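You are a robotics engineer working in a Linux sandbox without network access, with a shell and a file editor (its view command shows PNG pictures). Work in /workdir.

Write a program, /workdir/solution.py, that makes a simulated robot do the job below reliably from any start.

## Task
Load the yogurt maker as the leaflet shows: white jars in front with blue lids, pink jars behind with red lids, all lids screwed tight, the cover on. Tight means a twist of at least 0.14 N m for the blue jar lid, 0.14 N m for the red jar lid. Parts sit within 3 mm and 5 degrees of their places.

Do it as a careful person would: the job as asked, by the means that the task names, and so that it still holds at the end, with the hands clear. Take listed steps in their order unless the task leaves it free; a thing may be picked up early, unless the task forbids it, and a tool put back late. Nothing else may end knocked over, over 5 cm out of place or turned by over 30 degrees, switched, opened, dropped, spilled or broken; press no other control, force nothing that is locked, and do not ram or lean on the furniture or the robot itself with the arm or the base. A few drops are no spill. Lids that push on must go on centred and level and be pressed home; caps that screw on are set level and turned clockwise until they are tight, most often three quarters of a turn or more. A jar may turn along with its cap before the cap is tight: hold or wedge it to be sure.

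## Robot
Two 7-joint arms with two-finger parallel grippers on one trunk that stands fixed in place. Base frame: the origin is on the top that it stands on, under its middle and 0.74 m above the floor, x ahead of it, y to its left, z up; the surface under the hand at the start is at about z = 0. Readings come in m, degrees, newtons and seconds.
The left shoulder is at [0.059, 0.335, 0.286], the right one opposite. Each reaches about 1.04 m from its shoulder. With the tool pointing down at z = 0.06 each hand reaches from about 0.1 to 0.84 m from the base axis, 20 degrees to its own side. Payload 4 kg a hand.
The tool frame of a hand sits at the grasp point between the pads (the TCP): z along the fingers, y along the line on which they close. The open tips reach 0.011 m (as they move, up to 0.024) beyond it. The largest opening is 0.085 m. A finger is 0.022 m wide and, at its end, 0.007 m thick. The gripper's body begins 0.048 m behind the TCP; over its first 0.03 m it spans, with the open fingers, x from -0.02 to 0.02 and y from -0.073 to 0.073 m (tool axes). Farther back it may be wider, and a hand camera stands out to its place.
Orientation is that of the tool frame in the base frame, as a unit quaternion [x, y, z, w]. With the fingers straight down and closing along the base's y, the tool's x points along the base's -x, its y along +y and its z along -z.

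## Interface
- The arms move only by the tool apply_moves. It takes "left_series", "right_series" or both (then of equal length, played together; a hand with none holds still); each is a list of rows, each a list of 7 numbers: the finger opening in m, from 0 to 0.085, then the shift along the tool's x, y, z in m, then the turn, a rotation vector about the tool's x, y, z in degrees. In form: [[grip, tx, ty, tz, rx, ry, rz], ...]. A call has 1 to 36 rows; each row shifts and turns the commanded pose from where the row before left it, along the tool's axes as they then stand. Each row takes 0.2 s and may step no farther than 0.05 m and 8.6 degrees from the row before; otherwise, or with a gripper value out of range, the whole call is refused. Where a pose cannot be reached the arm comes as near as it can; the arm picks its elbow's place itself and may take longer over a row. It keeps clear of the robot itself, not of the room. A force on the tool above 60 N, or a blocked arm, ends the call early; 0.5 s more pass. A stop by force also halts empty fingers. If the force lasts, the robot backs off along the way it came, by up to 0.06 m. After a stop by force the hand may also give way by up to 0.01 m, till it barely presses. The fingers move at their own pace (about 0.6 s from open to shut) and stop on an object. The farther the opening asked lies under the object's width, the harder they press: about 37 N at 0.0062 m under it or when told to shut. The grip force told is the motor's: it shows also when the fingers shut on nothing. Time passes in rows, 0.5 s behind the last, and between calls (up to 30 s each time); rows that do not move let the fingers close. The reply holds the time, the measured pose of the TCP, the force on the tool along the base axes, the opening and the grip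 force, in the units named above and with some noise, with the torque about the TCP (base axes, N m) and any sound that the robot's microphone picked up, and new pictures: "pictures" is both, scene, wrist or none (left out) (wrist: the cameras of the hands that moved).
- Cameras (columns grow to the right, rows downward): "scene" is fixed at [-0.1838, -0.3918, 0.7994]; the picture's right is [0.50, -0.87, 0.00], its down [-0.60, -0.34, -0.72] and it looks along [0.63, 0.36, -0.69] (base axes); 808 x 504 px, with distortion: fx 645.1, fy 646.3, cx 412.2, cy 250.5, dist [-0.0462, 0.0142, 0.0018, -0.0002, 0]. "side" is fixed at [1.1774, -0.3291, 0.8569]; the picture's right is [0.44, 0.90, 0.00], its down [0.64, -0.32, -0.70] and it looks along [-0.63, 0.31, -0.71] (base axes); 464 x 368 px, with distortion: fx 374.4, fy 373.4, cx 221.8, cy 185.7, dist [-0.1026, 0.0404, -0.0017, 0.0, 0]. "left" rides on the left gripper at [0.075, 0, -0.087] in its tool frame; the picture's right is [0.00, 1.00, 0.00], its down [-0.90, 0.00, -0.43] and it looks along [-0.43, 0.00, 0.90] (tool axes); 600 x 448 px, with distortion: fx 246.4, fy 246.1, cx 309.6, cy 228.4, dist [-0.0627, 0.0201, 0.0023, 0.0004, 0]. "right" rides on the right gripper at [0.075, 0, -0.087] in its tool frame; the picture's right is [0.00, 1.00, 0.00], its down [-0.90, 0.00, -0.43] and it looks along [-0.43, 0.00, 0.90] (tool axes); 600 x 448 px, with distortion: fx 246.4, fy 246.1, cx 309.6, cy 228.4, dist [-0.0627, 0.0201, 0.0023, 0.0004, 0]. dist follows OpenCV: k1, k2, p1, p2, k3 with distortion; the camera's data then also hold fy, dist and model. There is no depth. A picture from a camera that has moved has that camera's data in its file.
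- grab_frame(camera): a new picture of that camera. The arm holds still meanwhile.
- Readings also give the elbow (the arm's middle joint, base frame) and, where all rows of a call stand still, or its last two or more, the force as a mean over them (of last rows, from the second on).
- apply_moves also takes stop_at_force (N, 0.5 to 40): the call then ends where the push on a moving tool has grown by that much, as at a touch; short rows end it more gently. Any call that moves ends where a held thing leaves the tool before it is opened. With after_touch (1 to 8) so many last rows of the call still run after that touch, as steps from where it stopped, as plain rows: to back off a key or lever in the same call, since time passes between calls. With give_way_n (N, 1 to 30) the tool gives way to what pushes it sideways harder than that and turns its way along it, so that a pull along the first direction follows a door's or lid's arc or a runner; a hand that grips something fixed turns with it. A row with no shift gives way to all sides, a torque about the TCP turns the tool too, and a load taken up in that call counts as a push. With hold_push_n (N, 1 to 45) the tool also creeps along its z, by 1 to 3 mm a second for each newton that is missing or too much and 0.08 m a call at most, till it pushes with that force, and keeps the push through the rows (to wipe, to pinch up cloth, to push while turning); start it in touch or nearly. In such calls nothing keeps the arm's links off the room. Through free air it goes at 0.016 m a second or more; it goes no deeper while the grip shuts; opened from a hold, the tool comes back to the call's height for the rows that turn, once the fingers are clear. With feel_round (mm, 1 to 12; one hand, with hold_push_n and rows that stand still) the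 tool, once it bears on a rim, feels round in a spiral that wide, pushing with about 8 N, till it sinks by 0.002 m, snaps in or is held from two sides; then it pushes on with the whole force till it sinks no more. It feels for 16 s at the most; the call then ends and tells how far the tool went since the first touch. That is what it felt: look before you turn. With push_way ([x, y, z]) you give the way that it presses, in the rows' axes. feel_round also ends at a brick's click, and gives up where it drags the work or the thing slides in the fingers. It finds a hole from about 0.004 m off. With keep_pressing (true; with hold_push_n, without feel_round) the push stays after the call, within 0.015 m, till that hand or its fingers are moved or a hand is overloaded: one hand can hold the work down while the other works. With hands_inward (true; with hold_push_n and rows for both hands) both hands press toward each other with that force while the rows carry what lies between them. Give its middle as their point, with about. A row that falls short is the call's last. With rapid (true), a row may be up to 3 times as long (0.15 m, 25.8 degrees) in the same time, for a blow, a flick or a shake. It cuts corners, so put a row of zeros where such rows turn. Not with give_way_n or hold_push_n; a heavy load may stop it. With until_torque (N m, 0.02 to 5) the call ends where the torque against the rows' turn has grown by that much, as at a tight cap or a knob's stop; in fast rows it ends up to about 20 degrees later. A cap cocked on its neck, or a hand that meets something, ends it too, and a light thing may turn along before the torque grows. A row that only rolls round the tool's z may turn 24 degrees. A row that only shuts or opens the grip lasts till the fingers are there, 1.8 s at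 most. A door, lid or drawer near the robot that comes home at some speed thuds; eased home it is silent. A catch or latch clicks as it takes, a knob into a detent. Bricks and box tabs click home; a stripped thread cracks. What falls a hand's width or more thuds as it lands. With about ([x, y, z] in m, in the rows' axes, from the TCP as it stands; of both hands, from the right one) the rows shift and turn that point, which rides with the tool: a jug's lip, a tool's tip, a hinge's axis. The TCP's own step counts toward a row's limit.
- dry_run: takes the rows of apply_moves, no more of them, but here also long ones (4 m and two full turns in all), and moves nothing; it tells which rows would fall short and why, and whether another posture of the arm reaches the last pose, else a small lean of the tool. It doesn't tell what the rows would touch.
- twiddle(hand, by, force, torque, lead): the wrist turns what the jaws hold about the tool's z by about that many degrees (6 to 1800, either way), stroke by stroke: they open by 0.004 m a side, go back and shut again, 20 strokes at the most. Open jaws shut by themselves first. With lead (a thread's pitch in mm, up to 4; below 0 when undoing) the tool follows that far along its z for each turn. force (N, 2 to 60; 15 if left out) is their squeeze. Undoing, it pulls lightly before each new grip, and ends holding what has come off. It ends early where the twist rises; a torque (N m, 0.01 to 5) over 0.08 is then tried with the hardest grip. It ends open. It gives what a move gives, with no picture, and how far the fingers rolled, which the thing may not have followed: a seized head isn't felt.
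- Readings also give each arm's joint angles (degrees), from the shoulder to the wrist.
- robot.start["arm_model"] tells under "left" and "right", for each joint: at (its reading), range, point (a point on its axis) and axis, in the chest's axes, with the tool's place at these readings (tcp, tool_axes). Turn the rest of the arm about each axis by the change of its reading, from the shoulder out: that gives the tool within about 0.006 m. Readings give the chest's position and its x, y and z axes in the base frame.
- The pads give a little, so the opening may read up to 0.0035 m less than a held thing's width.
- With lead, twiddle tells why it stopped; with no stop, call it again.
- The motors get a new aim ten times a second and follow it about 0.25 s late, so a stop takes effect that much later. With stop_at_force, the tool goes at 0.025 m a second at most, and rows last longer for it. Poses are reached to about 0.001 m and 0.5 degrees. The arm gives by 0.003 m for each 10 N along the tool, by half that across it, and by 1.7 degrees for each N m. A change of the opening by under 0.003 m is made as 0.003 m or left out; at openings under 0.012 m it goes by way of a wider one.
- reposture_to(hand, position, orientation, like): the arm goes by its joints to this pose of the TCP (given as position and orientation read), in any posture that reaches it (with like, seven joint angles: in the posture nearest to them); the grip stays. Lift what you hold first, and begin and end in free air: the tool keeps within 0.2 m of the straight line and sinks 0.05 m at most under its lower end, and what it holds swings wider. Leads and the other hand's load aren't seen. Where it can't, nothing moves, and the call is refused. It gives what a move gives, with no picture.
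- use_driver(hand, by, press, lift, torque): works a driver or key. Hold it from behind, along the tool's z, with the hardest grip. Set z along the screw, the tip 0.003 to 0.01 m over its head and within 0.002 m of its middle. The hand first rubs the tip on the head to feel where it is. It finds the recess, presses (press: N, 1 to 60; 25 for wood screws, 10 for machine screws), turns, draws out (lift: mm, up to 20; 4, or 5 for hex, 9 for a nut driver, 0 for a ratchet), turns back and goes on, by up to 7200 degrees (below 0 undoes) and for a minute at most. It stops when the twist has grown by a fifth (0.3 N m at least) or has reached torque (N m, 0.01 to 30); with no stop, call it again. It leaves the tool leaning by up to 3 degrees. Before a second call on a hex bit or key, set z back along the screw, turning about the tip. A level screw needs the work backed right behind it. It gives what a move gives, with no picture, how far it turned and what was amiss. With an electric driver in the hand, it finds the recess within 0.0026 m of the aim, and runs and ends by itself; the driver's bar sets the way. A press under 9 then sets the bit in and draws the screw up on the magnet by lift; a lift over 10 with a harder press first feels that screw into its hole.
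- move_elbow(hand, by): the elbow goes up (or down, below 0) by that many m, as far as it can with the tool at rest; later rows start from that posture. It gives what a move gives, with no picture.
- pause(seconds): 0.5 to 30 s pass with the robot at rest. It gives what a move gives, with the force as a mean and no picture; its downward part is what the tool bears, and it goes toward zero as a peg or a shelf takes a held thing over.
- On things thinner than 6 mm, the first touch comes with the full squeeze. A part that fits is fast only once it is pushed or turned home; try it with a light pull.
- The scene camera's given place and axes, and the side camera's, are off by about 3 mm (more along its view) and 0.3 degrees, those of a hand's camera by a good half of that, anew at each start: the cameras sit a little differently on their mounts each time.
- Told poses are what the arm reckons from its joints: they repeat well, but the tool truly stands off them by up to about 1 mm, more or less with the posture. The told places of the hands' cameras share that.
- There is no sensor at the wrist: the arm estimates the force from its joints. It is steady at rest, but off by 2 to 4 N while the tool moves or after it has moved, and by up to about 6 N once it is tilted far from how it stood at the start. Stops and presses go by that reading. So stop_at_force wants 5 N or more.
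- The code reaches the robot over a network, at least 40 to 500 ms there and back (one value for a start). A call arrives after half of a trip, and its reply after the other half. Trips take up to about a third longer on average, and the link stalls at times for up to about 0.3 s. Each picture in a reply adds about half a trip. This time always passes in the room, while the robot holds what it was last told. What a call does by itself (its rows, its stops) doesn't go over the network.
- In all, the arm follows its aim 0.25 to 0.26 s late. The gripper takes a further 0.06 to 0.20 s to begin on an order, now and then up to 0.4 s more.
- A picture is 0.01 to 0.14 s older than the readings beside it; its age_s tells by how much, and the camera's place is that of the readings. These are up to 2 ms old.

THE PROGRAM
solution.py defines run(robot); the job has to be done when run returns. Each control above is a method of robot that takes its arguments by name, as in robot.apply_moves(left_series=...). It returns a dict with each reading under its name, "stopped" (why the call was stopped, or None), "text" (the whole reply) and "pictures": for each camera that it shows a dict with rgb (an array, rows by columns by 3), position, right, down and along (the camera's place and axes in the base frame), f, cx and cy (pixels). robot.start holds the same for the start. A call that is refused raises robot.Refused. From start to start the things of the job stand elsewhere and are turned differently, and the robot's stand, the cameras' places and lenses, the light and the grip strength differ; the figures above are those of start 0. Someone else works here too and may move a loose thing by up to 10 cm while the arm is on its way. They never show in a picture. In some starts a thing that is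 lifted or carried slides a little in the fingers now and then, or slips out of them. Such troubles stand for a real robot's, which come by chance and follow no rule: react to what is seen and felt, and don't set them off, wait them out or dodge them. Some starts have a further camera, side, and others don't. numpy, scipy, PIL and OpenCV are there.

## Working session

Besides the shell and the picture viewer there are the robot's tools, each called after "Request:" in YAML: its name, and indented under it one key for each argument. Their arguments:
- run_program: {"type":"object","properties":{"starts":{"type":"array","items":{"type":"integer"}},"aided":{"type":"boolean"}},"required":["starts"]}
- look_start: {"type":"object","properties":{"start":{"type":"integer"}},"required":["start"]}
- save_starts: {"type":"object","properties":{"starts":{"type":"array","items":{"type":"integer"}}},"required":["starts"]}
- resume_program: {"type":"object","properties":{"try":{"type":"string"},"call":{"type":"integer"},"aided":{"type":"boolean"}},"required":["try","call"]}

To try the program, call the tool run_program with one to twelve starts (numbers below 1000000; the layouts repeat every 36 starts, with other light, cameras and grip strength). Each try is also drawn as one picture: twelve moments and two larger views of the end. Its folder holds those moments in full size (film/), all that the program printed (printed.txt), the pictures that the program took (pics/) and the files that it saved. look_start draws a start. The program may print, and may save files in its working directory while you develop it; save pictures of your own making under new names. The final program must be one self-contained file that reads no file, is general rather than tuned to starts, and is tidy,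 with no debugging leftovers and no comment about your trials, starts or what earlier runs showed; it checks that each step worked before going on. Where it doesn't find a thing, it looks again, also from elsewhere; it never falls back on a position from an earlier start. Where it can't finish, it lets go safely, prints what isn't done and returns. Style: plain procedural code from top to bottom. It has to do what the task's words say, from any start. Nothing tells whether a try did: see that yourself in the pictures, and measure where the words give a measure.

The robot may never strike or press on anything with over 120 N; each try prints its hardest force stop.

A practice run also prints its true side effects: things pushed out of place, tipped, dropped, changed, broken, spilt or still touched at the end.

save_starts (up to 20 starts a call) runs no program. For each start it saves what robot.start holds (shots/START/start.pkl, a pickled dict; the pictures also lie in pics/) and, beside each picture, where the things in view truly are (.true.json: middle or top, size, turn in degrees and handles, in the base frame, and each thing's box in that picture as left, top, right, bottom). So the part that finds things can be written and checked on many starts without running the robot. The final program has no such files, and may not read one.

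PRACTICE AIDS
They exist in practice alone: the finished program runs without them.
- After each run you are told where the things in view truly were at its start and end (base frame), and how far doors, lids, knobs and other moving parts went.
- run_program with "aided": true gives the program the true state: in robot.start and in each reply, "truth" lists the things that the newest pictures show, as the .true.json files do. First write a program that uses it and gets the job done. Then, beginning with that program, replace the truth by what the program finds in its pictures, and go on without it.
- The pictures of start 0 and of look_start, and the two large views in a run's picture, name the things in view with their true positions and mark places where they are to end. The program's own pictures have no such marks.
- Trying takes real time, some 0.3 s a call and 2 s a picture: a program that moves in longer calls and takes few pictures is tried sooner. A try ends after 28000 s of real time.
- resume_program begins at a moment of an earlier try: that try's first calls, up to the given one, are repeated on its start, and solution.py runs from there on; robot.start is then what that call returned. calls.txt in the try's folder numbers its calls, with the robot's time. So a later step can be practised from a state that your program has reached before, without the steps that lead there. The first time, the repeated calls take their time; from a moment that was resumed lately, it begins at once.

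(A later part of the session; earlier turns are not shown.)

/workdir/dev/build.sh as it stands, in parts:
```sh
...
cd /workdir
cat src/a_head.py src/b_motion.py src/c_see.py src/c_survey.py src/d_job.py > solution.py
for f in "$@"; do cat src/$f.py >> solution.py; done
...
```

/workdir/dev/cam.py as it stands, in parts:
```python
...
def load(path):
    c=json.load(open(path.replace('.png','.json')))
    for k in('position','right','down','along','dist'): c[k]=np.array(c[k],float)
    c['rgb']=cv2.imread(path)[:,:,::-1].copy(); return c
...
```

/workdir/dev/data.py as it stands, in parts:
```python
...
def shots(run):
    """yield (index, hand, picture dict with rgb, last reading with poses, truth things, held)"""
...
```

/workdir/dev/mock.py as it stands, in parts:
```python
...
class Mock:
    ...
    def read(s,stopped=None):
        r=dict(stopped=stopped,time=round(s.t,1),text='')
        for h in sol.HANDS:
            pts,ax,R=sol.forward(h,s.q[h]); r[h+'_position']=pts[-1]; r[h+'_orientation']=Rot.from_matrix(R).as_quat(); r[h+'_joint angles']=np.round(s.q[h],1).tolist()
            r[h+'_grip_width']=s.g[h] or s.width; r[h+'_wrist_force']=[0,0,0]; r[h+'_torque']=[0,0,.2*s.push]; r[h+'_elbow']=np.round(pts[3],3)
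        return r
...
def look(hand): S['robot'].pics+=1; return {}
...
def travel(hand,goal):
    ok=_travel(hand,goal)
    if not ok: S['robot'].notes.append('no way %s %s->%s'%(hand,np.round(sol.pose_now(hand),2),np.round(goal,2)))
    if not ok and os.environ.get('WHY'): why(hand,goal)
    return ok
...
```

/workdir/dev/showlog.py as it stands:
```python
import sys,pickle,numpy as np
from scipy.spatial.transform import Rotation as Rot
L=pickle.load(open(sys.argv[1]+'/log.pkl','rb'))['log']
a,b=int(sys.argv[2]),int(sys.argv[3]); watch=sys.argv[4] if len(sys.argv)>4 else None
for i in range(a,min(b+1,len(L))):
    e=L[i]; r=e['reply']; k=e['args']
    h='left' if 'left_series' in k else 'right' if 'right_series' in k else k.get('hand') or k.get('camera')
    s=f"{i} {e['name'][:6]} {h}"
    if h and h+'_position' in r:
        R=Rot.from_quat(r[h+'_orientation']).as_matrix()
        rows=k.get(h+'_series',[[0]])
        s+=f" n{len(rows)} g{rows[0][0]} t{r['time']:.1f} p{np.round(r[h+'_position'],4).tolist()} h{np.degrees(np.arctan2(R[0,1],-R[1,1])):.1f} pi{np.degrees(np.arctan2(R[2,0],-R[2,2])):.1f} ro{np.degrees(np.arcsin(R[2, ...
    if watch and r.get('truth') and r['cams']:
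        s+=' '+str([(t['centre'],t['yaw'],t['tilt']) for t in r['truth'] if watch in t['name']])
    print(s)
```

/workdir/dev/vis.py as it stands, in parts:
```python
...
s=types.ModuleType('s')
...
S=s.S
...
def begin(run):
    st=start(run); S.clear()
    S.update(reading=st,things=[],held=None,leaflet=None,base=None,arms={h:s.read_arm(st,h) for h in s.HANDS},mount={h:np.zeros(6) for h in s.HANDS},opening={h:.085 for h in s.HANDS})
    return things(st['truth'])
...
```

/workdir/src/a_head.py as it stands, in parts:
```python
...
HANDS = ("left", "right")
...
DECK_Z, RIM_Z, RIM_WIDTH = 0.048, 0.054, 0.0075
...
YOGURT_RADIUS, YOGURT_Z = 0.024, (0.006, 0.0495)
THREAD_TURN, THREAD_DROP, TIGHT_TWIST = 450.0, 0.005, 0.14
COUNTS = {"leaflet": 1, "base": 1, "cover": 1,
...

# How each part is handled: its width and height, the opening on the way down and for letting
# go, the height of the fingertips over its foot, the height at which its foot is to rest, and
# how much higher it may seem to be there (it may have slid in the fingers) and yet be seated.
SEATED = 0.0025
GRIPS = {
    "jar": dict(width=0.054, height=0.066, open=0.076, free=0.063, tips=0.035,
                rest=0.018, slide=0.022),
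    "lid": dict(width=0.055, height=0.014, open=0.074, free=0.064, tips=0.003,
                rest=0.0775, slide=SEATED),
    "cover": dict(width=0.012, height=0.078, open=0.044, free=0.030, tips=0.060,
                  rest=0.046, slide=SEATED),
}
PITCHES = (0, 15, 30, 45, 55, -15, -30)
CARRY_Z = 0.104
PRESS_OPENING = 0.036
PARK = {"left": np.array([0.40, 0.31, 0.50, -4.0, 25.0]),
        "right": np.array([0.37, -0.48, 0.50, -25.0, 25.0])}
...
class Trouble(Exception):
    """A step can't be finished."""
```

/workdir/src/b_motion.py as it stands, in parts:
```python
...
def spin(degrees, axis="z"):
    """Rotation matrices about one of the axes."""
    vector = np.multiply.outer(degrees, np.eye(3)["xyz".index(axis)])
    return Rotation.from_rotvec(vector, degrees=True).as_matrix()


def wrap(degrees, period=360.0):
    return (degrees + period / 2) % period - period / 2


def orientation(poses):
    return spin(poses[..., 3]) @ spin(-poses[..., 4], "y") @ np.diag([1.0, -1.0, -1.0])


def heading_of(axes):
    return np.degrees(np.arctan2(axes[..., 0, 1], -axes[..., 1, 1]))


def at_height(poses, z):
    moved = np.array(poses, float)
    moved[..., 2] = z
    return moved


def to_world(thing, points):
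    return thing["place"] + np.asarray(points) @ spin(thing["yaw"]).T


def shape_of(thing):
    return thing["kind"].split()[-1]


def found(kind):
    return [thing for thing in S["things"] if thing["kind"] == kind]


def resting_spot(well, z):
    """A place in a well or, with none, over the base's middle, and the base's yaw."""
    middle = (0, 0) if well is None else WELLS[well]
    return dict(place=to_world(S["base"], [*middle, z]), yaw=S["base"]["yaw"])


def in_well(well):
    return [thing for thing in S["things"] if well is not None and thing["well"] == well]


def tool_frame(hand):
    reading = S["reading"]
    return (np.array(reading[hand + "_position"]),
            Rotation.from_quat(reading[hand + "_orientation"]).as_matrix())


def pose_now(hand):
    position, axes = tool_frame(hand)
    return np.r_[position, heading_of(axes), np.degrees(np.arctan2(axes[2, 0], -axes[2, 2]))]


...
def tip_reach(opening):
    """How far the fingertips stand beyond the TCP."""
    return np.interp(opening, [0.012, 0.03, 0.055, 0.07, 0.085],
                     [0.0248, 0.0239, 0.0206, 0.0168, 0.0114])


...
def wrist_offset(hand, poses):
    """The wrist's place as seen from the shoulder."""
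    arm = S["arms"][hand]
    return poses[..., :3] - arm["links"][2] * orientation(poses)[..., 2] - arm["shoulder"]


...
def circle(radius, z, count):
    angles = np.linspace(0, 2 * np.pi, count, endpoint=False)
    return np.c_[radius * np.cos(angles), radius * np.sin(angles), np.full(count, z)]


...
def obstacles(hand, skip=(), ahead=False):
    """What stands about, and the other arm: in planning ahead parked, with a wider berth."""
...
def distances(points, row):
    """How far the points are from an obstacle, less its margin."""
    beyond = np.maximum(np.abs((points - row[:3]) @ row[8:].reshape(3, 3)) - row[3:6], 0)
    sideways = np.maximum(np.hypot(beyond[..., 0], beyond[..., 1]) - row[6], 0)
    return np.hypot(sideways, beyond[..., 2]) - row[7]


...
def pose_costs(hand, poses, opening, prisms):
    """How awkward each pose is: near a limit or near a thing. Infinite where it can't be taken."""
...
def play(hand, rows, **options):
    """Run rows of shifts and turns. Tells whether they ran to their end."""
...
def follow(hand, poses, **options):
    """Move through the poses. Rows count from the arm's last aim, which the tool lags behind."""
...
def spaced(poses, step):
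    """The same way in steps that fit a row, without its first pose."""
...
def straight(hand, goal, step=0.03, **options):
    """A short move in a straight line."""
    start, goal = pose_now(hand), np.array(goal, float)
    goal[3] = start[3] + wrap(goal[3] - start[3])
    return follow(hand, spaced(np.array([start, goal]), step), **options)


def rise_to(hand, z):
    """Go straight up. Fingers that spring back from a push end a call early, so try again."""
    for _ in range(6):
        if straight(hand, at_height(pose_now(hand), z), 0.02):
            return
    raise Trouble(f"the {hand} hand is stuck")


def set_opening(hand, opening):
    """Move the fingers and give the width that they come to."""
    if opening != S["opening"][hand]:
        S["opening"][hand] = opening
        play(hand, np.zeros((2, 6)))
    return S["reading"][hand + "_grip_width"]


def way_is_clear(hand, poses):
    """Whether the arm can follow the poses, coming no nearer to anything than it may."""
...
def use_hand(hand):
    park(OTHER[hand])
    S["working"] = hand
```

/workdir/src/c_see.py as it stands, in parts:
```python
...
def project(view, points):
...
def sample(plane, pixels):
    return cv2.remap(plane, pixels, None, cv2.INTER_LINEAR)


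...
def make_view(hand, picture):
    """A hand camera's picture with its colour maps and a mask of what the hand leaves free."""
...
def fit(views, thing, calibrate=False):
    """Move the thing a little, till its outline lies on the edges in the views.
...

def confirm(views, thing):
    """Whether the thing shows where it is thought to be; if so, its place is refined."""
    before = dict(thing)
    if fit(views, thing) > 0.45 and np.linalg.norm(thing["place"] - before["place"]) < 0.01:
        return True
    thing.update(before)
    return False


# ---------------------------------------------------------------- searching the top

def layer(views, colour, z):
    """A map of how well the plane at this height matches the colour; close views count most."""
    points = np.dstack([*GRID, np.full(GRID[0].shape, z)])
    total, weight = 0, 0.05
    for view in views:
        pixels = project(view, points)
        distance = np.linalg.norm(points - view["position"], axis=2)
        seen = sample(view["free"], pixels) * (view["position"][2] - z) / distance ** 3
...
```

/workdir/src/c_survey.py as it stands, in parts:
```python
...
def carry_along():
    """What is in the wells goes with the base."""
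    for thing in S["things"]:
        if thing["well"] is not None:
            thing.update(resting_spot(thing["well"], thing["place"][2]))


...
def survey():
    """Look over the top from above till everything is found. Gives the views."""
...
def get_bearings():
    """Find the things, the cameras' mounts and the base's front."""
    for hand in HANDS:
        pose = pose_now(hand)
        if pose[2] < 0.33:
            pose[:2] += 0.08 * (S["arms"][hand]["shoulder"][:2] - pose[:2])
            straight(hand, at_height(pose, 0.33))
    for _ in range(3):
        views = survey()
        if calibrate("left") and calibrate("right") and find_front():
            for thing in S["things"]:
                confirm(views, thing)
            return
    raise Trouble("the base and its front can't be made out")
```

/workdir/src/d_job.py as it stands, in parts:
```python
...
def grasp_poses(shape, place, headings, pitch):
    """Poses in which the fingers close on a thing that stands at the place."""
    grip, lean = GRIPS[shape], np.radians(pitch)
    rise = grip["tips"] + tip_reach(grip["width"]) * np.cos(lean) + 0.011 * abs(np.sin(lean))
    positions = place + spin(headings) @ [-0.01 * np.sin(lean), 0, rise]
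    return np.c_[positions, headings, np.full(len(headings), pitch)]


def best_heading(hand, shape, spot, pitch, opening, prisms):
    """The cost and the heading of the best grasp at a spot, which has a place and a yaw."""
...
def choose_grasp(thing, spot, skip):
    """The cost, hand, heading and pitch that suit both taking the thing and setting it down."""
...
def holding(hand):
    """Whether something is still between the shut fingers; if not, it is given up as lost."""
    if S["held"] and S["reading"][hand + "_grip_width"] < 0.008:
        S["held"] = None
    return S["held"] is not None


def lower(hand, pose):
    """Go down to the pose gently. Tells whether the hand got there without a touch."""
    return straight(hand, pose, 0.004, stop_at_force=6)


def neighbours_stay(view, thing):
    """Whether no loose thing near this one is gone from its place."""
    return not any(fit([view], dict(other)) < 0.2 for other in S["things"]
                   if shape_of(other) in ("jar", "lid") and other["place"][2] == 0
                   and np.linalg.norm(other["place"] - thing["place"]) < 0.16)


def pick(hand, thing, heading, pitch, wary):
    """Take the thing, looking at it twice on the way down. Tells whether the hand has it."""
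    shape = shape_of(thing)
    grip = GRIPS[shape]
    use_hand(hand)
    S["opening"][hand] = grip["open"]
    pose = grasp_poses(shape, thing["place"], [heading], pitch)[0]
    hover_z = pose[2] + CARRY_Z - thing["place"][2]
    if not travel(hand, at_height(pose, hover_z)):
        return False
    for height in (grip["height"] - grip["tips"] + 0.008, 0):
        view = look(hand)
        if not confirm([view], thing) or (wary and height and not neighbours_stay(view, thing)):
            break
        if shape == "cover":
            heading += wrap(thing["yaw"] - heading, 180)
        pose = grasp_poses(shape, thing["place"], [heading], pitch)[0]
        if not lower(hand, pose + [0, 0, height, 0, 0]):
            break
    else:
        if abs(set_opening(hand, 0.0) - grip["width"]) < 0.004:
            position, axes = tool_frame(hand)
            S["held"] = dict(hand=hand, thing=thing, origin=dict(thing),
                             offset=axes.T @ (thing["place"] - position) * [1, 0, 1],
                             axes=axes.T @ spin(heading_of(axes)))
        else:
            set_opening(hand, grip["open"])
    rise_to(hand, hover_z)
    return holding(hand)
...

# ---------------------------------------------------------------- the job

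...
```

View /workdir/dev/a.png

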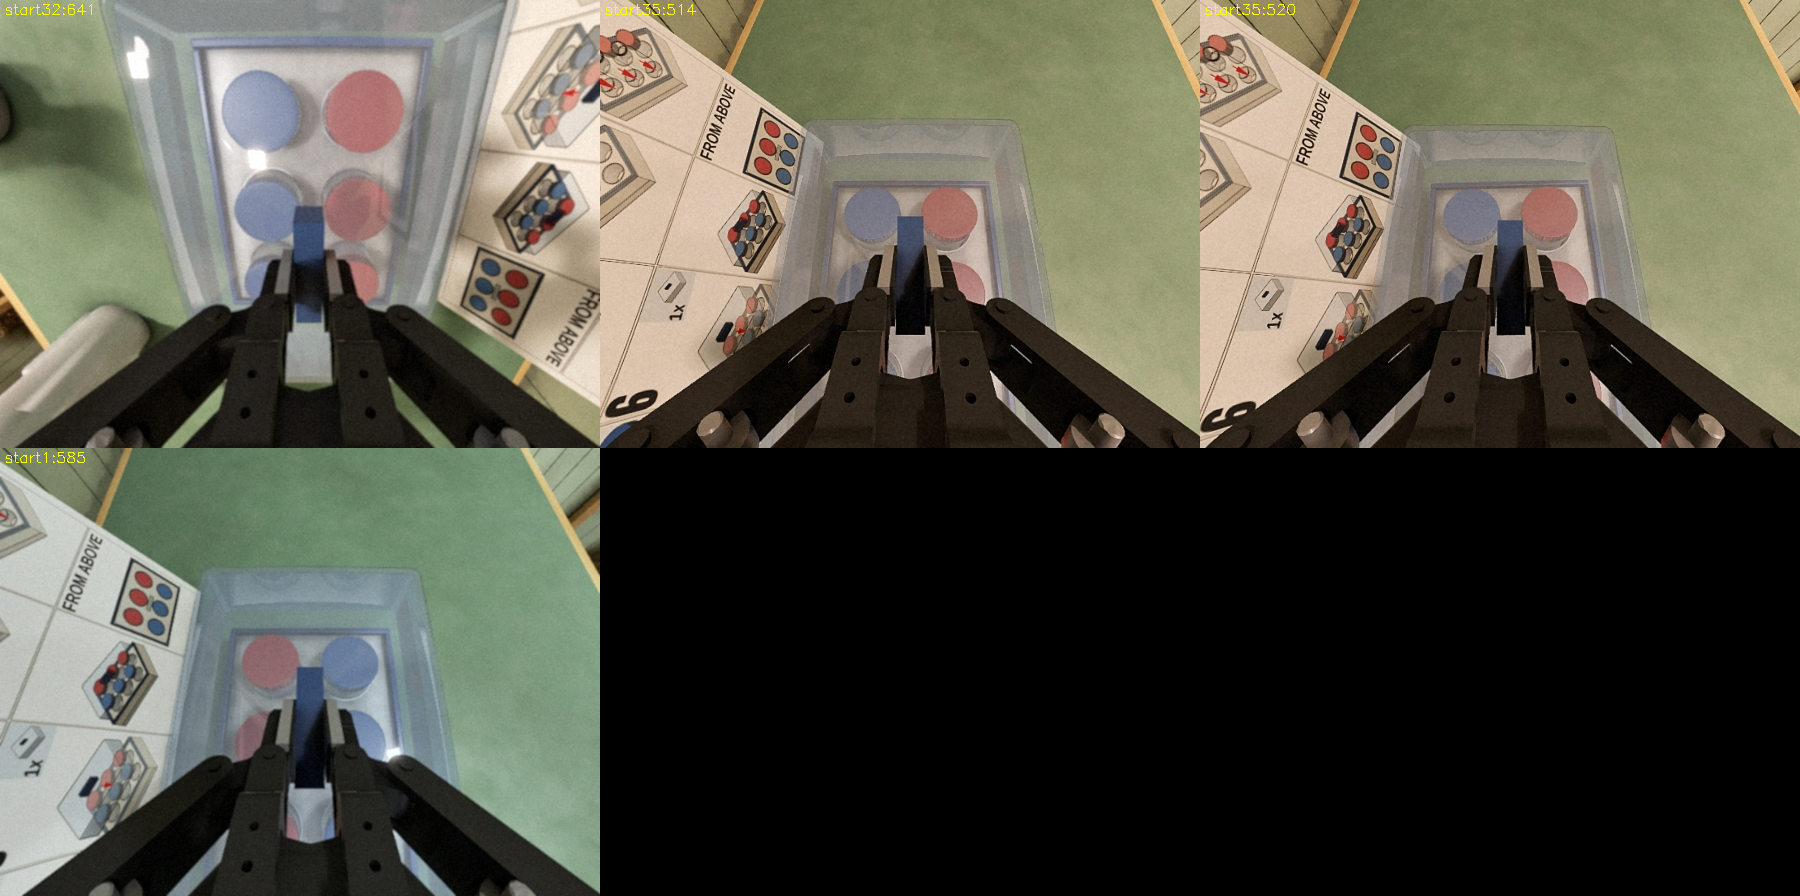

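```bash
cd /workdir; python3 dev/showlog.py runs/024_start32 638 648 cover | cut -c1-190; python3 dev/showlog.py runs/024_start35 511 525 cover | cut -c1-190;  python3 dev/showlog.py runs/024_start35 555 566 cover | cut -c1-190; python3 - <<'E'
import pickle
for r,i in(('32',648),('35',520)):
    L=pickle.load(open(f'/workdir/runs/024_start{r}/log.pkl','rb'))['log']
    print([t for t in L[i]['reply']['truth'] if 'base' in t['name'] or 'cover' in t['name']])
E
```

```text
638 apply_ right n2 g0.0 t1410.6 p[0.3934, -0.4403, 0.0848] h-86.8 pi0.0 ro0.0 F[0.3, 0.7, 0.7] T[-0.1, 0.12, 0.24] w0.0139  
639 apply_ right n6 g0.0 t1413.5 p[0.3938, -0.44, 0.1878] h-86.9 pi0.0 ro-0.2 F[-1.0, -0.5, -3.4] T[0.17, -0.19, 0.06] w0.0139  
640 apply_ right n24 g0.0 t1419.2 p[0.3639, -0.0988, 0.1872] h90.1 pi0.1 ro-0.1 F[0.1, -0.5, -3.4] T[0.25, 0.05, 0.14] w0.0139  
641 grab_f right [([0.364, -0.098, 0.139], 90.0, 0)]
642 apply_ right n1 g0.0 t1420.8 p[0.3652, -0.0987, 0.1877] h90.0 pi0.2 ro-0.2 F[-0.1, -1.0, -3.4] T[0.17, 0.02, 0.12] w0.0139  
643 apply_ right n16 g0.0 t1424.7 p[0.3657, -0.0978, 0.1377] h90.0 pi0.6 ro-0.2 F[0.1, 0.7, -3.1] T[0.16, -0.16, 0.12] w0.0139 {'stop_at_force': 6} stopped in row 15 (right hand): the force 
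644 apply_ right n4 g0.0 t1426.0 p[0.3653, -0.0985, 0.138] h90.0 pi0.0 ro-0.2 F[-1.1, 2.1, -2.3] T[-0.15, -0.15, 0.08] w0.0139 {'stop_at_force': 6} stopped in row 2 (right hand): the force o
645 apply_ right n2 g0.0 t1441.0 p[0.3674, -0.0995, 0.133] h90.0 pi-1.7 ro-0.7 F[-2.1, -0.6, -2.3] T[0.15, -0.11, -0.13] w0.0139 {'hold_push_n': 8, 'feel_round': 4, 'push_way': [-0.0, 0.0028
646 apply_ right n2 g0.03 t1442.7 p[0.3675, -0.0992, 0.133] h90.0 pi-1.7 ro-0.7 F[-2.1, -0.9, 0.1] T[0.2, -0.21, -0.06] w0.0304  
647 apply_ right n3 g0.03 t1444.1 p[0.3678, -0.0997, 0.1888] h90.0 pi-1.5 ro-0.1 F[-0.8, -0.3, -0.6] T[0.17, -0.14, 0.06] w0.0304  
648 grab_f right [([0.367, -0.099, 0.085], 90.0, 0)]
511 apply_ left n2 g0.0 t980.4 p[0.9186, 0.0761, 0.0852] h2.7 pi45.0 ro0.1 F[-1.3, 0.7, -0.3] T[0.11, -0.42, -0.28] w0.014  
512 apply_ left n6 g0.0 t982.2 p[0.9188, 0.0763, 0.1893] h2.6 pi44.8 ro0.1 F[-0.9, 0.9, -3.4] T[0.32, -0.1, -0.38] w0.014  
513 apply_ left n11 g0.0 t985.0 p[0.6092, 0.0998, 0.1894] h2.8 pi45.0 ro0.3 F[-0.8, -0.1, -2.8] T[0.15, 0.03, -0.23] w0.014  
514 grab_f left [([0.618, 0.1, 0.143], 3.0, 0)]
515 apply_ left n1 g0.0 t985.9 p[0.6074, 0.0991, 0.1891] h2.9 pi44.9 ro0.2 F[-1.8, -0.5, -2.1] T[0.18, 0.0, 0.04] w0.014  
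516 apply_ left n16 g0.0 t989.3 p[0.6072, 0.1001, 0.1424] h2.7 pi44.7 ro-0.4 F[-0.8, 1.0, -1.3] T[0.07, 0.19, -0.27] w0.014 {'stop_at_force': 6} stopped in row 14 (left hand): the force on t
517 apply_ left n5 g0.0 t990.4 p[0.6068, 0.0998, 0.1417] h2.7 pi45.1 ro0.0 F[-0.6, -1.3, -0.8] T[0.41, 0.26, -0.22] w0.014 {'stop_at_force': 6} stopped in row 3 (left hand): the force on the
518 apply_ left n2 g0.0 t1007.6 p[0.6074, 0.1026, 0.1388] h1.5 pi45.9 ro-1.6 F[-4.2, 1.0, 7.9] T[0.54, -0.2, -0.04] w0.014 {'hold_push_n': 8, 'feel_round': 4, 'push_way': [-0.707992429815158
519 apply_ left n3 g0.0 t1009.0 p[0.6086, 0.1017, 0.1873] h1.1 pi45.8 ro0.2 F[-1.1, 1.0, -1.6] T[0.07, 0.19, -0.37] w0.014  
520 grab_f left [([0.617, 0.103, 0.137], 2.0, 1)]
521 apply_ left n1 g0.0 t1009.9 p[0.608, 0.0991, 0.1882] h3.0 pi44.8 ro-0.0 F[-2.0, 0.1, -1.8] T[0.22, 0.15, -0.24] w0.014  
522 apply_ left n16 g0.0 t1013.4 p[0.6074, 0.0988, 0.1407] h2.9 pi45.3 ro-0.4 F[-0.6, 1.6, -1.1] T[0.04, 0.09, -0.5] w0.014 {'stop_at_force': 6} stopped in row 14 (left hand): the force on t
523 apply_ left n4 g0.0 t1014.5 p[0.6076, 0.099, 0.1409] h3.1 pi45.1 ro-0.2 F[-2.2, 2.0, -0.1] T[0.3, -0.57, -0.3] w0.014 {'stop_at_force': 6} stopped in row 3 (left hand): the force on the 
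524 apply_ left n2 g0.0 t1021.5 p[0.6096, 0.0961, 0.1351] h2.7 pi43.9 ro0.7 F[-1.1, 1.8, 0.0] T[0.26, -0.14, -0.26] w0.014 {'hold_push_n': 8, 'feel_round': 4, 'push_way': [-0.708062737532246
525 apply_ left n3 g0.0 t1022.7 p[0.6092, 0.0973, 0.1894] h2.7 pi44.0 ro0.2 F[-0.8, 0.4, -0.1] T[0.15, 0.31, -0.41] w0.014  
555 apply_ left n6 g0.0 t1082.1 p[0.9181, 0.0759, 0.1905] h1.2 pi45.0 ro0.1 F[1.7, -1.4, -2.6] T[0.3, 0.29, -0.08] w0.014  
556 repost left n1 g0 t1084.9 p[0.9181, 0.0758, 0.1907] h1.3 pi44.8 ro-0.1 F[-3.1, 0.1, -1.2] T[0.12, 0.02, -0.25] w0.014  
557 apply_ left n11 g0.0 t1087.9 p[0.608, 0.0992, 0.1883] h2.7 pi45.2 ro0.1 F[-1.7, 0.7, -3.1] T[0.09, -0.17, -0.33] w0.014  
558 grab_f left [([0.617, 0.1, 0.138], 3.0, 1)]
559 apply_ left n1 g0.0 t1088.8 p[0.6086, 0.0996, 0.1909] h2.7 pi45.3 ro0.1 F[-3.6, 0.2, -2.8] T[0.15, -0.27, -0.06] w0.014  
560 apply_ left n17 g0.0 t1092.3 p[0.6088, 0.0995, 0.142] h2.8 pi45.0 ro-0.1 F[-1.3, 1.2, -2.3] T[0.12, -0.1, -0.43] w0.014 {'stop_at_force': 6} stopped in row 15 (left hand): the force on t
561 apply_ left n4 g0.0 t1093.5 p[0.6075, 0.0997, 0.1412] h2.6 pi45.1 ro-0.0 F[-1.0, -0.8, -1.3] T[0.37, 0.02, -0.26] w0.014 {'stop_at_force': 6} stopped in row 3 (left hand): the force on t
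562 apply_ left n2 g0.0 t1099.6 p[0.6087, 0.0958, 0.1348] h3.2 pi44.9 ro-0.3 F[-2.8, 1.5, 0.1] T[0.14, 0.1, -0.36] w0.014 {'hold_push_n': 8, 'feel_round': 4, 'push_way': [-0.7080048842004122
563 apply_ left n2 g0.03 t1100.7 p[0.6088, 0.0957, 0.1349] h3.1 pi45.0 ro-0.2 F[-2.4, 0.6, 1.2] T[0.27, -0.19, -0.3] w0.0304  
564 apply_ left n3 g0.03 t1101.9 p[0.6088, 0.0957, 0.1903] h3.1 pi44.9 ro-0.2 F[-2.9, -0.2, 1.5] T[0.34, -0.16, -0.37] w0.0304  
565 grab_f left [([0.617, 0.097, 0.085], 3.0, 0)]
566 move_e left n1 g0 t1104.3 p[0.6092, 0.0959, 0.1902] h3.1 pi45.0 ro-0.2 F[-0.1, 0.7, 1.9] T[0.01, 0.05, -0.38] w0.0304 {'by': 0.4} 
[{'name': 'yogurt maker base', 'centre': [0.366, -0.1, 0.027], 'size': [0.262, 0.186, 0.054], 'yaw': -90.0, 'tilt': 0, 'foot_top_z': [0.0, 0.054]}, {'name': 'clear cover', 'centre': [0.367, -0.099, 0.085], 'size': [0.245, 0.169, 0.078], 'yaw': 90.0, 'tilt': 0, 'foot_top_z': [0.046, 0.124]}]
[{'name': 'yogurt maker base', 'centre': [0.616, 0.098, 0.027], 'size': [0.262, 0.186, 0.054], 'yaw': -177.0, 'tilt': 0, 'foot_top_z': [0.0, 0.054]}, {'name': 'clear cover', 'centre': [0.617, 0.103, 0.137], 'size': [0.245, 0.169, 0.078], 'yaw': 2.0, 'tilt': 1, 'foot_top_z': [0.096, 0.178]}]
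```

```bash
cd /workdir; cat > dev/t13.py <<'E'
import sys; sys.path.insert(0,'/workdir/dev')
from vis import *
radii=np.arange(0.018,0.0291,0.001)
out=[]
for run in sorted(sum([glob.glob('/workdir/runs/'+a+'*') for a in sys.argv[1:]],[])):
    begin(run); L=pickle.load(open(run+'/log.pkl','rb'))['log']
    for i,h,p,last,T,held in shots(run):
        if held or i+1>=len(L): continue
        S['mount']=L[i]['mount']; S['reading']=last; S['things']=[dict(t) for t in L[i]['things']]
        if not s.found('base'): continue
        S['base']=s.found('base')[0]
        pos,ax=s.tool_frame(h)
        if pos[2]>0.14: continue
        lids=[t for t in S['things'] if 'lid' in t['kind'] and t['well'] is None and np.linalg.norm((t['place']-pos)[:2])<0.02]
        if not lids: continue
        th=lids[0]; v=s.make_view(h,p); q=s.fit([v],th)
        tt=[t for t in T if t['kind']==th['kind'] and np.linalg.norm((t['place']-th['place'])[:2])<.01]
        pts=np.array([s.circle(r,0.014,48) for r in radii])+th['place']
        px=s.project(v,pts); lum=np.log(s.sample(np.float32(v['rgb']).sum(2),px)+20); free=s.sample(v['free'],px).min(0)>.9
        out.append((run[-7:],i,th['kind'],tt[0]['tilt'] if tt else -1,pos[2],q,lum[:,free]))
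pickle.dump(out,open('/workdir/dev/prof.pkl','wb'))
E
python3 dev/t13.py 024 021; python3 - <<'E'
import pickle,numpy as np
np.set_printoptions(precision=2,suppress=True,linewidth=200)
O=pickle.load(open('/workdir/dev/prof.pkl','rb'))
rows=[]
for run,i,k,tilt,z,q,l in O:
    ridge=np.median(l[7:10].max(0)-l[3:8].min(0)); 
    rows.append((ridge,run,i,k,tilt,round(z,2),round(q,2),np.median(l-l[4],1)))
rows.sort(key=lambda r:r[0])
print(len(rows))
for r in rows[::6]+rows[-34:-22]: print('%.2f'%r[0],*r[1:])
E
```

```text
129
0.00 _start2 105 red lid 0 0.13 1.0 [ 0.03  0.02  0.02  0.01  0.   -0.04 -0.09 -0.15 -0.22 -0.41 -0.5  -0.51]
0.00 _start1 441 blue lid 0 0.13 1.0 [ 0.03  0.02  0.02  0.01  0.   -0.03 -0.07 -0.1  -0.19 -0.39 -0.47 -0.47]
0.00 start32 310 red lid 0 0.13 1.0 [ 0.01  0.02  0.01  0.01  0.   -0.01 -0.03 -0.05 -0.11 -0.21 -0.37 -0.53]
0.00 start32 129 red lid 0 0.04 0.81 [-0.   -0.    0.    0.    0.   -0.01 -0.01 -0.02 -0.03 -0.1  -0.08 -0.19]
0.01 start32 576 blue lid 0 0.04 0.98 [ 0.01  0.01  0.    0.    0.    0.   -0.02 -0.04 -0.06 -0.26 -0.71 -0.78]
0.01 start35 228 red lid 0 0.13 1.0 [-0.01 -0.   -0.01 -0.    0.    0.01  0.01  0.01 -0.   -0.05 -0.19 -0.33]
0.02 start35 319 blue lid 0 0.13 1.0 [ 0.03  0.03  0.02  0.01  0.   -0.   -0.01 -0.   -0.02 -0.14 -0.37 -0.46]
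0.03 start35 230 red lid 0 0.05 1.0 [ 0.    0.   -0.    0.    0.   -0.   -0.    0.   -0.01 -0.03 -0.12 -0.34]
0.03 start32 494 blue lid 0 0.04 0.82 [-0.   -0.01 -0.01 -0.01  0.    0.01 -0.    0.   -0.   -0.13 -0.18 -0.09]
0.04 start32 440 blue lid 0 0.13 1.0 [-0.03 -0.02 -0.01 -0.01  0.    0.01  0.01  0.02  0.01 -0.08 -0.38 -0.44]
0.05 start32 322 red lid 0 0.13 0.93 [ 0.01  0.01  0.01  0.    0.    0.01  0.01  0.   -0.02  0.02  0.11  0.21]
0.06 start29 85 red lid 0 0.04 0.78 [-0.01 -0.01 -0.01 -0.01  0.   -0.   -0.02 -0.03 -0.03 -0.04 -0.18 -0.35]
0.06 start12 378 blue lid 0 0.13 0.94 [ 0.01  0.01  0.01  0.    0.   -0.    0.    0.   -0.01 -0.02  0.21  0.25]
0.07 _start3 86 red lid 0 0.04 1.0 [-0.04 -0.03 -0.02 -0.01  0.    0.01  0.01  0.02  0.03 -0.03 -0.23 -0.36]
0.11 start35 192 red lid 11 0.13 0.88 [-0.03 -0.02 -0.01 -0.01  0.    0.01  0.01  0.01  0.01  0.08  0.3   0.63]
0.13 start35 99 red lid 0 0.13 0.83 [-0.05 -0.04 -0.04 -0.02  0.    0.01  0.04  0.06  0.04  0.04  0.19  0.53]
0.18 start35 237 red lid 0 0.13 0.58 [ 0.01  0.01  0.01  0.01  0.   -0.01 -0.02 -0.02  0.07  0.16  0.55  0.67]
0.32 start29 217 red lid 180 0.13 0.68 [ 0.15  0.12  0.07  0.04  0.   -0.05 -0.18 -0.35 -0.16 -0.11 -0.17 -0.2 ]
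0.45 start30 139 red lid 180 0.13 0.7 [ 0.28  0.21  0.13  0.07  0.   -0.04 -0.05 -0.09 -0.08 -0.08  0.19  0.34]
0.75 start30 288 red lid -1 0.13 0.78 [ 0.28  0.21  0.13  0.06  0.   -0.05 -0.11 -0.24 -0.23 -0.02  0.27  0.35]
0.94 start30 141 red lid 180 0.04 0.6 [ 0.35  0.28  0.15  0.07  0.   -0.02  0.25  0.53  0.57  0.47  0.74  0.74]
1.16 start29 239 red lid 180 0.04 0.4 [0.21 0.13 0.06 0.01 0.   0.01 0.01 0.12 0.31 0.36 0.33 0.35]
0.16 start32 591 blue lid 0 0.13 0.56 [-0.02 -0.01  0.    0.01  0.    0.    0.01  0.01  0.03  0.16  0.43  0.5 ]
0.18 start35 237 red lid 0 0.13 0.58 [ 0.01  0.01  0.01  0.01  0.   -0.01 -0.02 -0.02  0.07  0.16  0.55  0.67]
0.23 start32 231 red lid 0 0.13 0.75 [-0.01 -0.   -0.    0.    0.    0.   -0.   -0.01  0.05  0.19  0.45  0.54]
0.24 start12 288 red lid 0 0.13 0.58 [ 0.02  0.01  0.02  0.01  0.   -0.01 -0.02 -0.04  0.09  0.2   0.6   0.65]
0.24 start29 96 red lid 0 0.13 0.62 [ 0.    0.   -0.   -0.    0.   -0.   -0.    0.03  0.1   0.21  0.41  0.59]
0.32 start12 202 red lid 0 0.13 0.59 [-0.01 -0.01 -0.01  0.    0.    0.01  0.01  0.04  0.15  0.23  0.43  0.64]
0.32 start29 197 red lid 180 0.13 0.68 [ 0.14  0.11  0.08  0.04  0.   -0.05 -0.18 -0.27 -0.12 -0.11 -0.16 -0.2 ]
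0.32 start29 217 red lid 180 0.13 0.68 [ 0.15  0.12  0.07  0.04  0.   -0.05 -0.18 -0.35 -0.16 -0.11 -0.17 -0.2 ]
0.36 start29 277 red lid 180 0.13 0.65 [ 0.15  0.11  0.08  0.04  0.   -0.04 -0.18 -0.28 -0.12 -0.09 -0.14 -0.16]
0.37 start29 257 red lid 180 0.13 0.65 [ 0.13  0.1   0.07  0.04  0.   -0.04 -0.19 -0.13 -0.12 -0.14 -0.16 -0.18]
0.38 start29 237 red lid 180 0.13 0.65 [ 0.14  0.1   0.07  0.04  0.   -0.04 -0.19 -0.16 -0.12 -0.07 -0.12 -0.18]
0.39 start29 317 red lid 180 0.13 0.68 [ 0.15  0.12  0.09  0.04  0.   -0.05 -0.22 -0.07 -0.09 -0.1  -0.12 -0.17]
```

```bash
cd /workdir; python3 - <<'E'
import pickle,numpy as np
np.set_printoptions(precision=2,suppress=True,linewidth=200)
O=pickle.load(open('/workdir/dev/prof.pkl','rb'))
for name,f in dict(ptp=lambda l:np.median(np.ptp(l[:8],axis=0)),ptp7=lambda l:np.median(np.ptp(l[:7],axis=0)),dip=lambda l:np.median(l[0]-l[:8].min(0)),valley=lambda l:np.median((np.minimum(np.maximum.accumulate(l[:10]),np.maximum.accumulate(l[:10][::-1])[::-1])-l[:10]).max(0))).items():
  for lo,hi in((0,.08),(.08,.2)):
    up=[f(l) for run,i,k,tilt,z,q,l in O if 0<=tilt<5 and lo<z<hi and q>.45]; dn=[f(l) for run,i,k,tilt,z,q,l in O if tilt>170 and lo<z<hi]
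    print(name,hi,len(up),np.sort(up)[-5:],len(dn),np.sort(dn))
E
```

```text
ptp 0.08 35 [0.14 0.14 0.15 0.16 0.17] 10 [0.44 0.45 0.46 0.46 0.47 0.48 0.49 0.74 0.75 0.84]
ptp 0.2 59 [0.18 0.23 0.23 0.27 0.35] 10 [0.6  0.61 0.61 0.63 0.63 0.64 0.64 0.67 0.74 0.89]
ptp7 0.08 35 [0.13 0.13 0.13 0.14 0.15] 10 [0.4  0.4  0.4  0.41 0.42 0.42 0.44 0.51 0.54 0.55]
ptp7 0.2 59 [0.13 0.15 0.18 0.18 0.2 ] 10 [0.32 0.32 0.32 0.32 0.32 0.33 0.37 0.41 0.45 0.51]
dip 0.08 35 [0.07 0.07 0.08 0.09 0.1 ] 10 [0.3  0.31 0.33 0.33 0.35 0.36 0.39 0.46 0.48 0.49]
dip 0.2 59 [0.12 0.14 0.14 0.15 0.18] 10 [0.45 0.47 0.51 0.6  0.61 0.61 0.63 0.63 0.64 0.64]
valley 0.08 35 [0.04 0.04 0.04 0.04 0.05] 10 [0.3  0.31 0.31 0.33 0.35 0.35 0.39 0.42 0.44 0.48]
valley 0.2 59 [0.04 0.04 0.05 0.05 0.05] 10 [0.32 0.32 0.34 0.35 0.36 0.37 0.38 0.39 0.42 0.44]
```

```bash
cd /workdir; cp -r src dev/src_024; python3 - <<'E'
import re
def sub(f,a,b,n=1):
    t=open(f).read(); assert t.count(a)>=1,(f,a); open(f,'w').write(t.replace(a,b) if n==0 else t.replace(a,b,n))
f='src/a_head.py'
sub(f,'''# How each part is handled: its width and height, the opening on the way down and for letting
# go, the height of the fingertips over its foot, the height at which its foot is to rest, and
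# how much higher it may seem to be there (it may have slid in the fingers) and yet be seated.
SEATED = 0.0025
GRIPS = {
    "jar": dict(width=0.054, height=0.066, open=0.076, free=0.063, tips=0.035,
                rest=0.018, slide=0.022),
    "lid": dict(width=0.055, height=0.014, open=0.074, free=0.064, tips=0.003,
                rest=0.0775, slide=SEATED),
    "cover": dict(width=0.012, height=0.078, open=0.044, free=0.030, tips=0.060,
                  rest=0.046, slide=SEATED),
}
PITCHES = (0, 15, 30, 45, 55, -15, -30)
''','''# How each part is handled: its width and height, the opening on the way down and for letting
# go, the height of the fingertips over its foot, the height at which its foot is to rest, and
# how much higher it may seem to be and yet be seated. A shallow seat also has the height of
# its rim, and the shift and turn with which the part lands squarely on that rim.
GRIPS = {
    "jar": dict(width=0.054, height=0.066, open=0.076, free=0.063, tips=0.035,
                rest=0.018, allowed=0.022),
    "lid": dict(width=0.055, height=0.014, open=0.074, free=0.064, tips=0.003,
                rest=0.077, allowed=0.0025, rim=0.0835, shift=0.0045, turn=0),
    "cover": dict(width=0.012, height=0.078, open=0.044, free=0.030, tips=0.060,
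                  rest=0.046, allowed=0.0025, rim=RIM_Z, shift=0, turn=4),
}
PITCHES = (0, 15, 30, 45, 55, -15, -30)
QUARTER_TURN = np.linspace(-30, 60, 13)
''')
sub(f,'''PRESS_OPENING = 0.036
''','''RUN_OPENING, RUN_PUSH, TIGHT_PUSH = 0.036, 16, 44
''')
f='src/c_see.py'
sub(f,'''def confirm(views, thing):
    """Whether the thing shows where it is thought to be; if so, its place is refined."""
    before = dict(thing)
    if fit(views, thing) > 0.45 and''','''def confirm(views, thing, share=0.45):
    """Whether the thing shows where it is thought to be; if so, its place is refined."""
    before = dict(thing)
    if fit(views, thing) > share and''')
sub(f,'''    thing.update(before)
    return False

''','''    thing.update(before)
    return False


def is_upturned(view, lid):
    """Whether the lid lies open side up: then a dark ring shows between its middle and its rim."""
    rings = [circle(radius, GRIPS["lid"]["height"], 48) for radius in np.linspace(0.018, 0.027, 10)]
    pixels = project(view, to_world(lid, rings))
    shade = np.log(sample(np.float32(view["rgb"]).sum(2), pixels) + 20)
    inside, outside = np.maximum.accumulate(shade), np.maximum.accumulate(shade[::-1])[::-1]
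    return np.median((np.minimum(inside, outside) - shade).max(0)) > 0.14

''')
f='src/c_survey.py'
sub(f,'''                confirm(views, thing)
            return''','''                confirm(views, thing)
            S["ground"] = np.array([thing["place"] for thing in S["things"]])
            return''')
f='src/d_job.py'
t=open(f).read()
a=t.index('def lower(hand, pose):'); b=t.index('# ---------------------------------------------------------------- the job')
new='''def lower(hand, pose):
    """Go down to the pose gently. Tells whether the hand got there without a touch.

    The force reads noisy while the arm moves, so a touch counts only if it comes again.
    """
    return any(straight(hand, pose, 0.004, stop_at_force=6) for _ in range(2))


def shut_on(hand, grip):
    """Shut the fingers, and open them again unless they meet the part's width."""
    if abs(set_opening(hand, 0.0) - grip["width"]) < 0.004:
        return True
    set_opening(hand, grip["open"])
    return False


def neighbours_stay(view, thing):
    """Whether no loose thing near this one is gone from its place."""
    return not any(fit([view], dict(other)) < 0.2 for other in S["things"]
                   if shape_of(other) in ("jar", "lid") and other["place"][2] == 0
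                   and np.linalg.norm(other["place"] - thing["place"]) < 0.16)


def pick(hand, thing, heading, pitch, wary=False):
    """Take the thing, looking at it twice on the way down. Tells whether the hand has it."""
    shape = shape_of(thing)
    grip = GRIPS[shape]
    use_hand(hand)
    S["opening"][hand] = grip["open"]
    pose = grasp_poses(shape, thing["place"], [heading], pitch)[0]
    hover_z = pose[2] + CARRY_Z - thing["place"][2]
    if not travel(hand, at_height(pose, hover_z)):
        return False
    for height, share in ((grip["height"] - grip["tips"] + 0.008, 0.45), (0, 0.3)):
        view = look(hand)
        if not confirm([view], thing, share):
            break
        if wary and height and not neighbours_stay(view, thing):
            break
        if shape == "cover":
            heading += wrap(thing["yaw"] - heading, 180)
        pose = grasp_poses(shape, thing["place"], [heading], pitch)[0]
        if not lower(hand, pose + [0, 0, height, 0, 0]):
            break
    else:
        if shut_on(hand, grip):
            position, axes = tool_frame(hand)
            S["held"] = dict(hand=hand, thing=thing, origin=dict(thing), pitch=pitch,
                             upturned=shape == "lid" and is_upturned(view, thing),
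                             offset=axes.T @ (thing["place"] - position) * [1, 0, 1],
                             axes=axes.T @ spin(heading_of(axes)))
    rise_to(hand, hover_z)
    return holding(hand)


def placing_pose(spot, z):
    """The pose that brings the held thing's foot to this height over the spot."""
    held = S["held"]
    pose = np.r_[spot["place"][:2], z, held["heading"], held["pitch"]]
    if shape_of(held["thing"]) == "cover":
        pose[3] += wrap(spot["yaw"] - pose[3], 180)
    pose[:3] -= orientation(pose) @ held["offset"]
    return pose


def carry_over(spot, skip=()):
    """Bring the held thing over the spot. Tells whether it got there."""
    held = S["held"]
    hand, shape = held["hand"], shape_of(held["thing"])
    _, held["heading"] = best_heading(hand, shape, spot, held["pitch"], GRIPS[shape]["free"],
                                      obstacles(hand, skip))
    return travel(hand, placing_pose(spot, CARRY_Z)) & holding(hand)


def touch_rim(spot):
    """Touch down on the rim round the seat, which shows how far the load slid in the fingers."""
    held = S["held"]
    hand, grip = held["hand"], GRIPS[shape_of(held["thing"])]
    pose = placing_pose(spot, grip["rim"] - 0.004)
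    pose += np.r_[grip["shift"] * orientation(pose)[:, 1], grip["turn"], 0]
    straight(hand, at_height(pose, pose_now(hand)[2]))
    lower(hand, pose)
    if holding(hand):
        held["offset"] -= max(0, held["thing"]["place"][2] - grip["rim"]) * tool_frame(hand)[1][2]
        rise_to(hand, pose_now(hand)[2] + 0.005)


def set_down(spot, allowed):
    """Lower the held thing till it touches, and let go if that is within the allowed height.

    If it bears on a rim, the hand feels round for the seat. Tells whether it was felt to rest.
    """
    hand, thing, rest = S["held"]["hand"], S["held"]["thing"], spot["place"][2]
    hover, goal = placing_pose(spot, CARRY_Z), placing_pose(spot, rest - 0.006)
    straight(hand, at_height(goal, pose_now(hand)[2]))
    lower(hand, goal)
    if holding(hand) and thing["place"][2] > rest + allowed:
        down = -tool_frame(hand)[1][2]
        play(hand, np.zeros((2, 6)), hold_push_n=8, feel_round=4, push_way=down.tolist())
    rests = holding(hand) and thing["place"][2] < rest + allowed
    if rests or not holding(hand):
        S["held"] = None
        thing.update(place=spot["place"], yaw=spot["yaw"])
        set_opening(hand, GRIPS[shape_of(thing)]["free"])
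    rise_to(hand, hover[2])
    return rests


def put_back():
    """Set what is held down where it was taken from."""
    if S["held"] and holding(S["held"]["hand"]):
        origin = S["held"]["origin"]
        if carry_over(origin, in_well(origin["well"])):
            set_down(origin, 0.025)
        if S["held"]:
            raise Trouble(f"the {origin['kind']} can't be set down")


def see_base(hand, share=0.45):
    """Look at the base, and take its place anew. Tells whether it is still about where it was."""
    stays = confirm([look(hand)], S["base"], share)
    carry_along()
    return stays


def put(hand, thing, well):
    """Set the held thing down in its place, let go and look. Tells whether it is there."""
    grip = GRIPS[shape_of(thing)]
    if not carry_over(resting_spot(well, grip["rest"]), in_well(well)):
        return False
    for _ in range(4):
        # Through the cover, less of the base's outline shows.
        if not see_base(hand, 0.3 if thing["kind"] == "cover" else 0.45):
            return False
        spot = resting_spot(well, grip["rest"])
        if "rim" in grip:
            touch_rim(spot)
        felt = holding(hand) and set_down(spot, grip["allowed"])
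        if not S["held"]:
            return felt or confirm([look(hand)], thing)
    return False


def turning_spot(hand):
    """A spot between the parts' first places, and a heading, with room for a quarter turn."""
    prisms = obstacles(hand)
    places = np.unique(np.round((S["ground"][:, None] + S["ground"]).reshape(-1, 3) / 0.08), axis=0)
    headings, best = np.arange(0, 360, 15), (np.inf, None, None)
    for place in 0.04 * places:
        if min(distances(place + [0, 0, 0.01], row) for row in prisms) > 0.05:
            spot = dict(place=place, yaw=0.0)
            costs = sum(pose_costs(hand, grasp_poses("lid", place, headings, pitch), 0.074, prisms)
                        for pitch in QUARTER_TURN[::4])
            costs += best_heading(hand, "lid", spot, S["held"]["pitch"], 0.074, prisms)[0]
            if costs.min() < best[0]:
                best = (costs.min(), spot, headings[costs.argmin()])
    return best[1:]


def quarter_turn(place, z, heading, hold):
    """Poses that swing round a lid's middle at this height, held as by a grasp at that pitch."""
    tcp = grasp_poses("lid", [0, 0, -GRIPS["lid"]["height"] / 2], [0], hold)[0, :3]
    positions = place + [0, 0, z] + spin(heading) @ spin(hold - QUARTER_TURN, "y") @ tcp
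    return np.c_[positions, np.full(len(positions), heading), QUARTER_TURN]


def turn_over(hand, lid):
    """Turn the held lid over on a free spot: onto its edge, and with a new hold onto its foot."""
    grip = GRIPS["lid"]
    spot, heading = turning_spot(hand)
    if not (spot and carry_over(spot) and set_down(spot, 0.025)
            and pick(hand, lid, heading, QUARTER_TURN[0])):
        return
    place = S["held"]["origin"]["place"]
    S["held"] = None
    on_edge = quarter_turn(place, grip["width"] / 2, heading, QUARTER_TURN[-1])[::-1]
    for hold, rest in ((QUARTER_TURN[0], grip["width"] / 2), (QUARTER_TURN[-1], grip["height"] / 2)):
        swing = quarter_turn(place, 0.045, heading, hold)
        if straight(hand, swing[0]) and follow(hand, swing[1:]):
            lower(hand, quarter_turn(place, rest - 0.004, heading, hold)[-1])
        set_opening(hand, grip["free"])
        if hold == QUARTER_TURN[-1] or not (follow(hand, on_edge) and shut_on(hand, grip)):
            break
    rise_to(hand, CARRY_Z + 0.02)


def bring(kind, well, askew=None):
    """Take a loose thing of this kind, or one that lies askew there, to its place."""
    grip = GRIPS[kind.split()[-1]]
    for attempt in range(8):
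        spot = resting_spot(well, grip["rest"])
        loose = [askew] if askew else [thing for thing in found(kind) if thing["well"] is None]
        grasps = [choose_grasp(thing, spot, in_well(well)) for thing in loose]
        chosen = int(np.argmin([grasp[0] for grasp in grasps]))
        thing, (_, hand, heading, pitch) = loose[chosen], grasps[chosen]
        if hand is None:
            break
        if pick(hand, thing, heading, pitch, attempt == 0):
            if S["held"]["upturned"]:
                turn_over(hand, thing)
            elif put(hand, thing, well):
                thing.update(resting_spot(well, grip["rest"]), well=well)
                return thing
        put_back()
        survey()
    raise Trouble(f"no {kind} could be brought to its place")


# ---------------------------------------------------------------- screwing

def over_lid(hand, well, z):
    """The pose, with the last joint in mid range, that has the fingertips over a lid at z."""
    tips = GRIPS["lid"]["height"] + tip_reach(RUN_OPENING)
    pose = np.r_[resting_spot(well, z + tips)["place"], 0, 0]
    pose[3] = np.angle(wrist_offset(hand, pose) @ [1, 1j, 0], deg=True)
    return pose


def reach_lid(well):
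    """Bring a hand over the lid in this well, and look at the base. Gives the hand."""
    for _ in range(3):
        choices = [(hand, over_lid(hand, well, z)) for hand in HANDS for z in (0.13, 0.10)]
        costs = [pose_costs(hand, pose[None], RUN_OPENING, obstacles(hand, ahead=True))[0]
                 + (hand != S["working"]) + 2 * (pose[2] < 0.15) for hand, pose in choices]
        for choice in np.argsort(costs)[:np.isfinite(costs).sum()]:
            hand, pose = choices[choice]
            use_hand(hand)
            S["opening"][hand] = RUN_OPENING
            if travel(hand, pose):
                if see_base(hand):
                    return hand
                break
        survey()
    raise Trouble("a lid can't be reached")


def touch_lid(hand, middle, sweep):
    """Wind the wrist back and come down on the lid. Gives the height of the lid's foot."""
    start = middle + [0, 0, 0, sweep, 0]
    follow(hand, spaced(np.array([pose_now(hand), middle, start]), 0.03))
    lower(hand, start - [0, 0, 0.026, 0, 0])
    return pose_now(hand)[2] - tip_reach(S["opening"][hand]) - GRIPS["lid"]["height"]


def turn_lid(hand, degrees, push):
    """Press on the lid and roll the hand clockwise. Gives by how much the twist grew."""
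    before = S["reading"][hand + "_torque"][2]
    count = int(np.ceil(degrees / 7.5))
    rows = np.vstack([np.zeros((4, 6)), np.tile([0, 0, 0, 0, 0, degrees / count], (count, 1))])
    play(hand, rows, hold_push_n=push)
    return S["reading"][hand + "_torque"][2] - before


def run_down(hand, middle):
    """Turn the lid with the fingertips on its top till it sinks no more. Gives its height."""
    sweep = next((sweep for sweep in (120, 80, 60) if all(
        way_is_clear(hand, spaced(np.array([middle, middle + [0, 0, 0, turn, 0]]), 0.04))
        for turn in (sweep, -sweep))), 45)
    heights = [GRIPS["lid"]["rest"] + 0.004]
    for _ in range(12):
        heights.append(touch_lid(hand, middle, sweep))
        if heights[-1] > heights[-2] - 0.0004 or heights[-1] < SCREWED_Z[0]:
            break
        turn_lid(hand, 2 * sweep, RUN_PUSH)
        rise_to(hand, middle[2])
    rise_to(hand, middle[2])
    return heights[-1]


def tighten(hand, middle):
    """Turn the lid on with shut fingers and a hard push, which also wedges the jar in its well.

    Gives the twist that the lid has taken, as a mean over several strokes.
    """
    set_opening(hand, 0.0)
    twists = []
    while len(twists) < 3 or (np.mean(twists) < TIGHT_TWIST and len(twists) < 10):
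        touch_lid(hand, middle, 15)
        twists.append(turn_lid(hand, 30, TIGHT_PUSH))
        rise_to(hand, middle[2])
    return np.mean(twists)


def close_jar(kind, well):
    """Bring a lid to the jar in this well and screw it tight; if it won't, set it on anew."""
    lid = None
    for _ in range(3):
        lid = bring(kind, well, lid)
        hand = reach_lid(well)
        middle = over_lid(hand, well, GRIPS["lid"]["rest"] + 0.012)
        straight(hand, middle)
        height = run_down(hand, middle)
        lid.update(resting_spot(well, height))
        twist = tighten(hand, middle) if SCREWED_Z[0] < height < SCREWED_Z[1] else None
        rise_to(hand, middle[2] + 0.02)
        if twist is not None:
            if twist < TIGHT_TWIST:
                print(f"A {kind} is down on its jar, but its twist read only {twist:.2f} N m.")
            return
        if height < SCREWED_Z[0]:
            lid["well"], lid = None, None
            survey()
    raise Trouble(f"a {kind} doesn't screw down")


'''
open(f,'w').write(t[:a]+new+t[b:])
sub('src/a_head.py','THREAD_TURN, THREAD_DROP, TIGHT_TWIST = 450.0, 0.005, 0.14','SCREWED_Z, TIGHT_TWIST = (0.0705, 0.0732), 0.14')
E
grep -n "SEATED\|PRESS_OPENING\|THREAD_" src/[a-d]_*.py src/log.py dev/mock.py
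```

```text
(no output)
```

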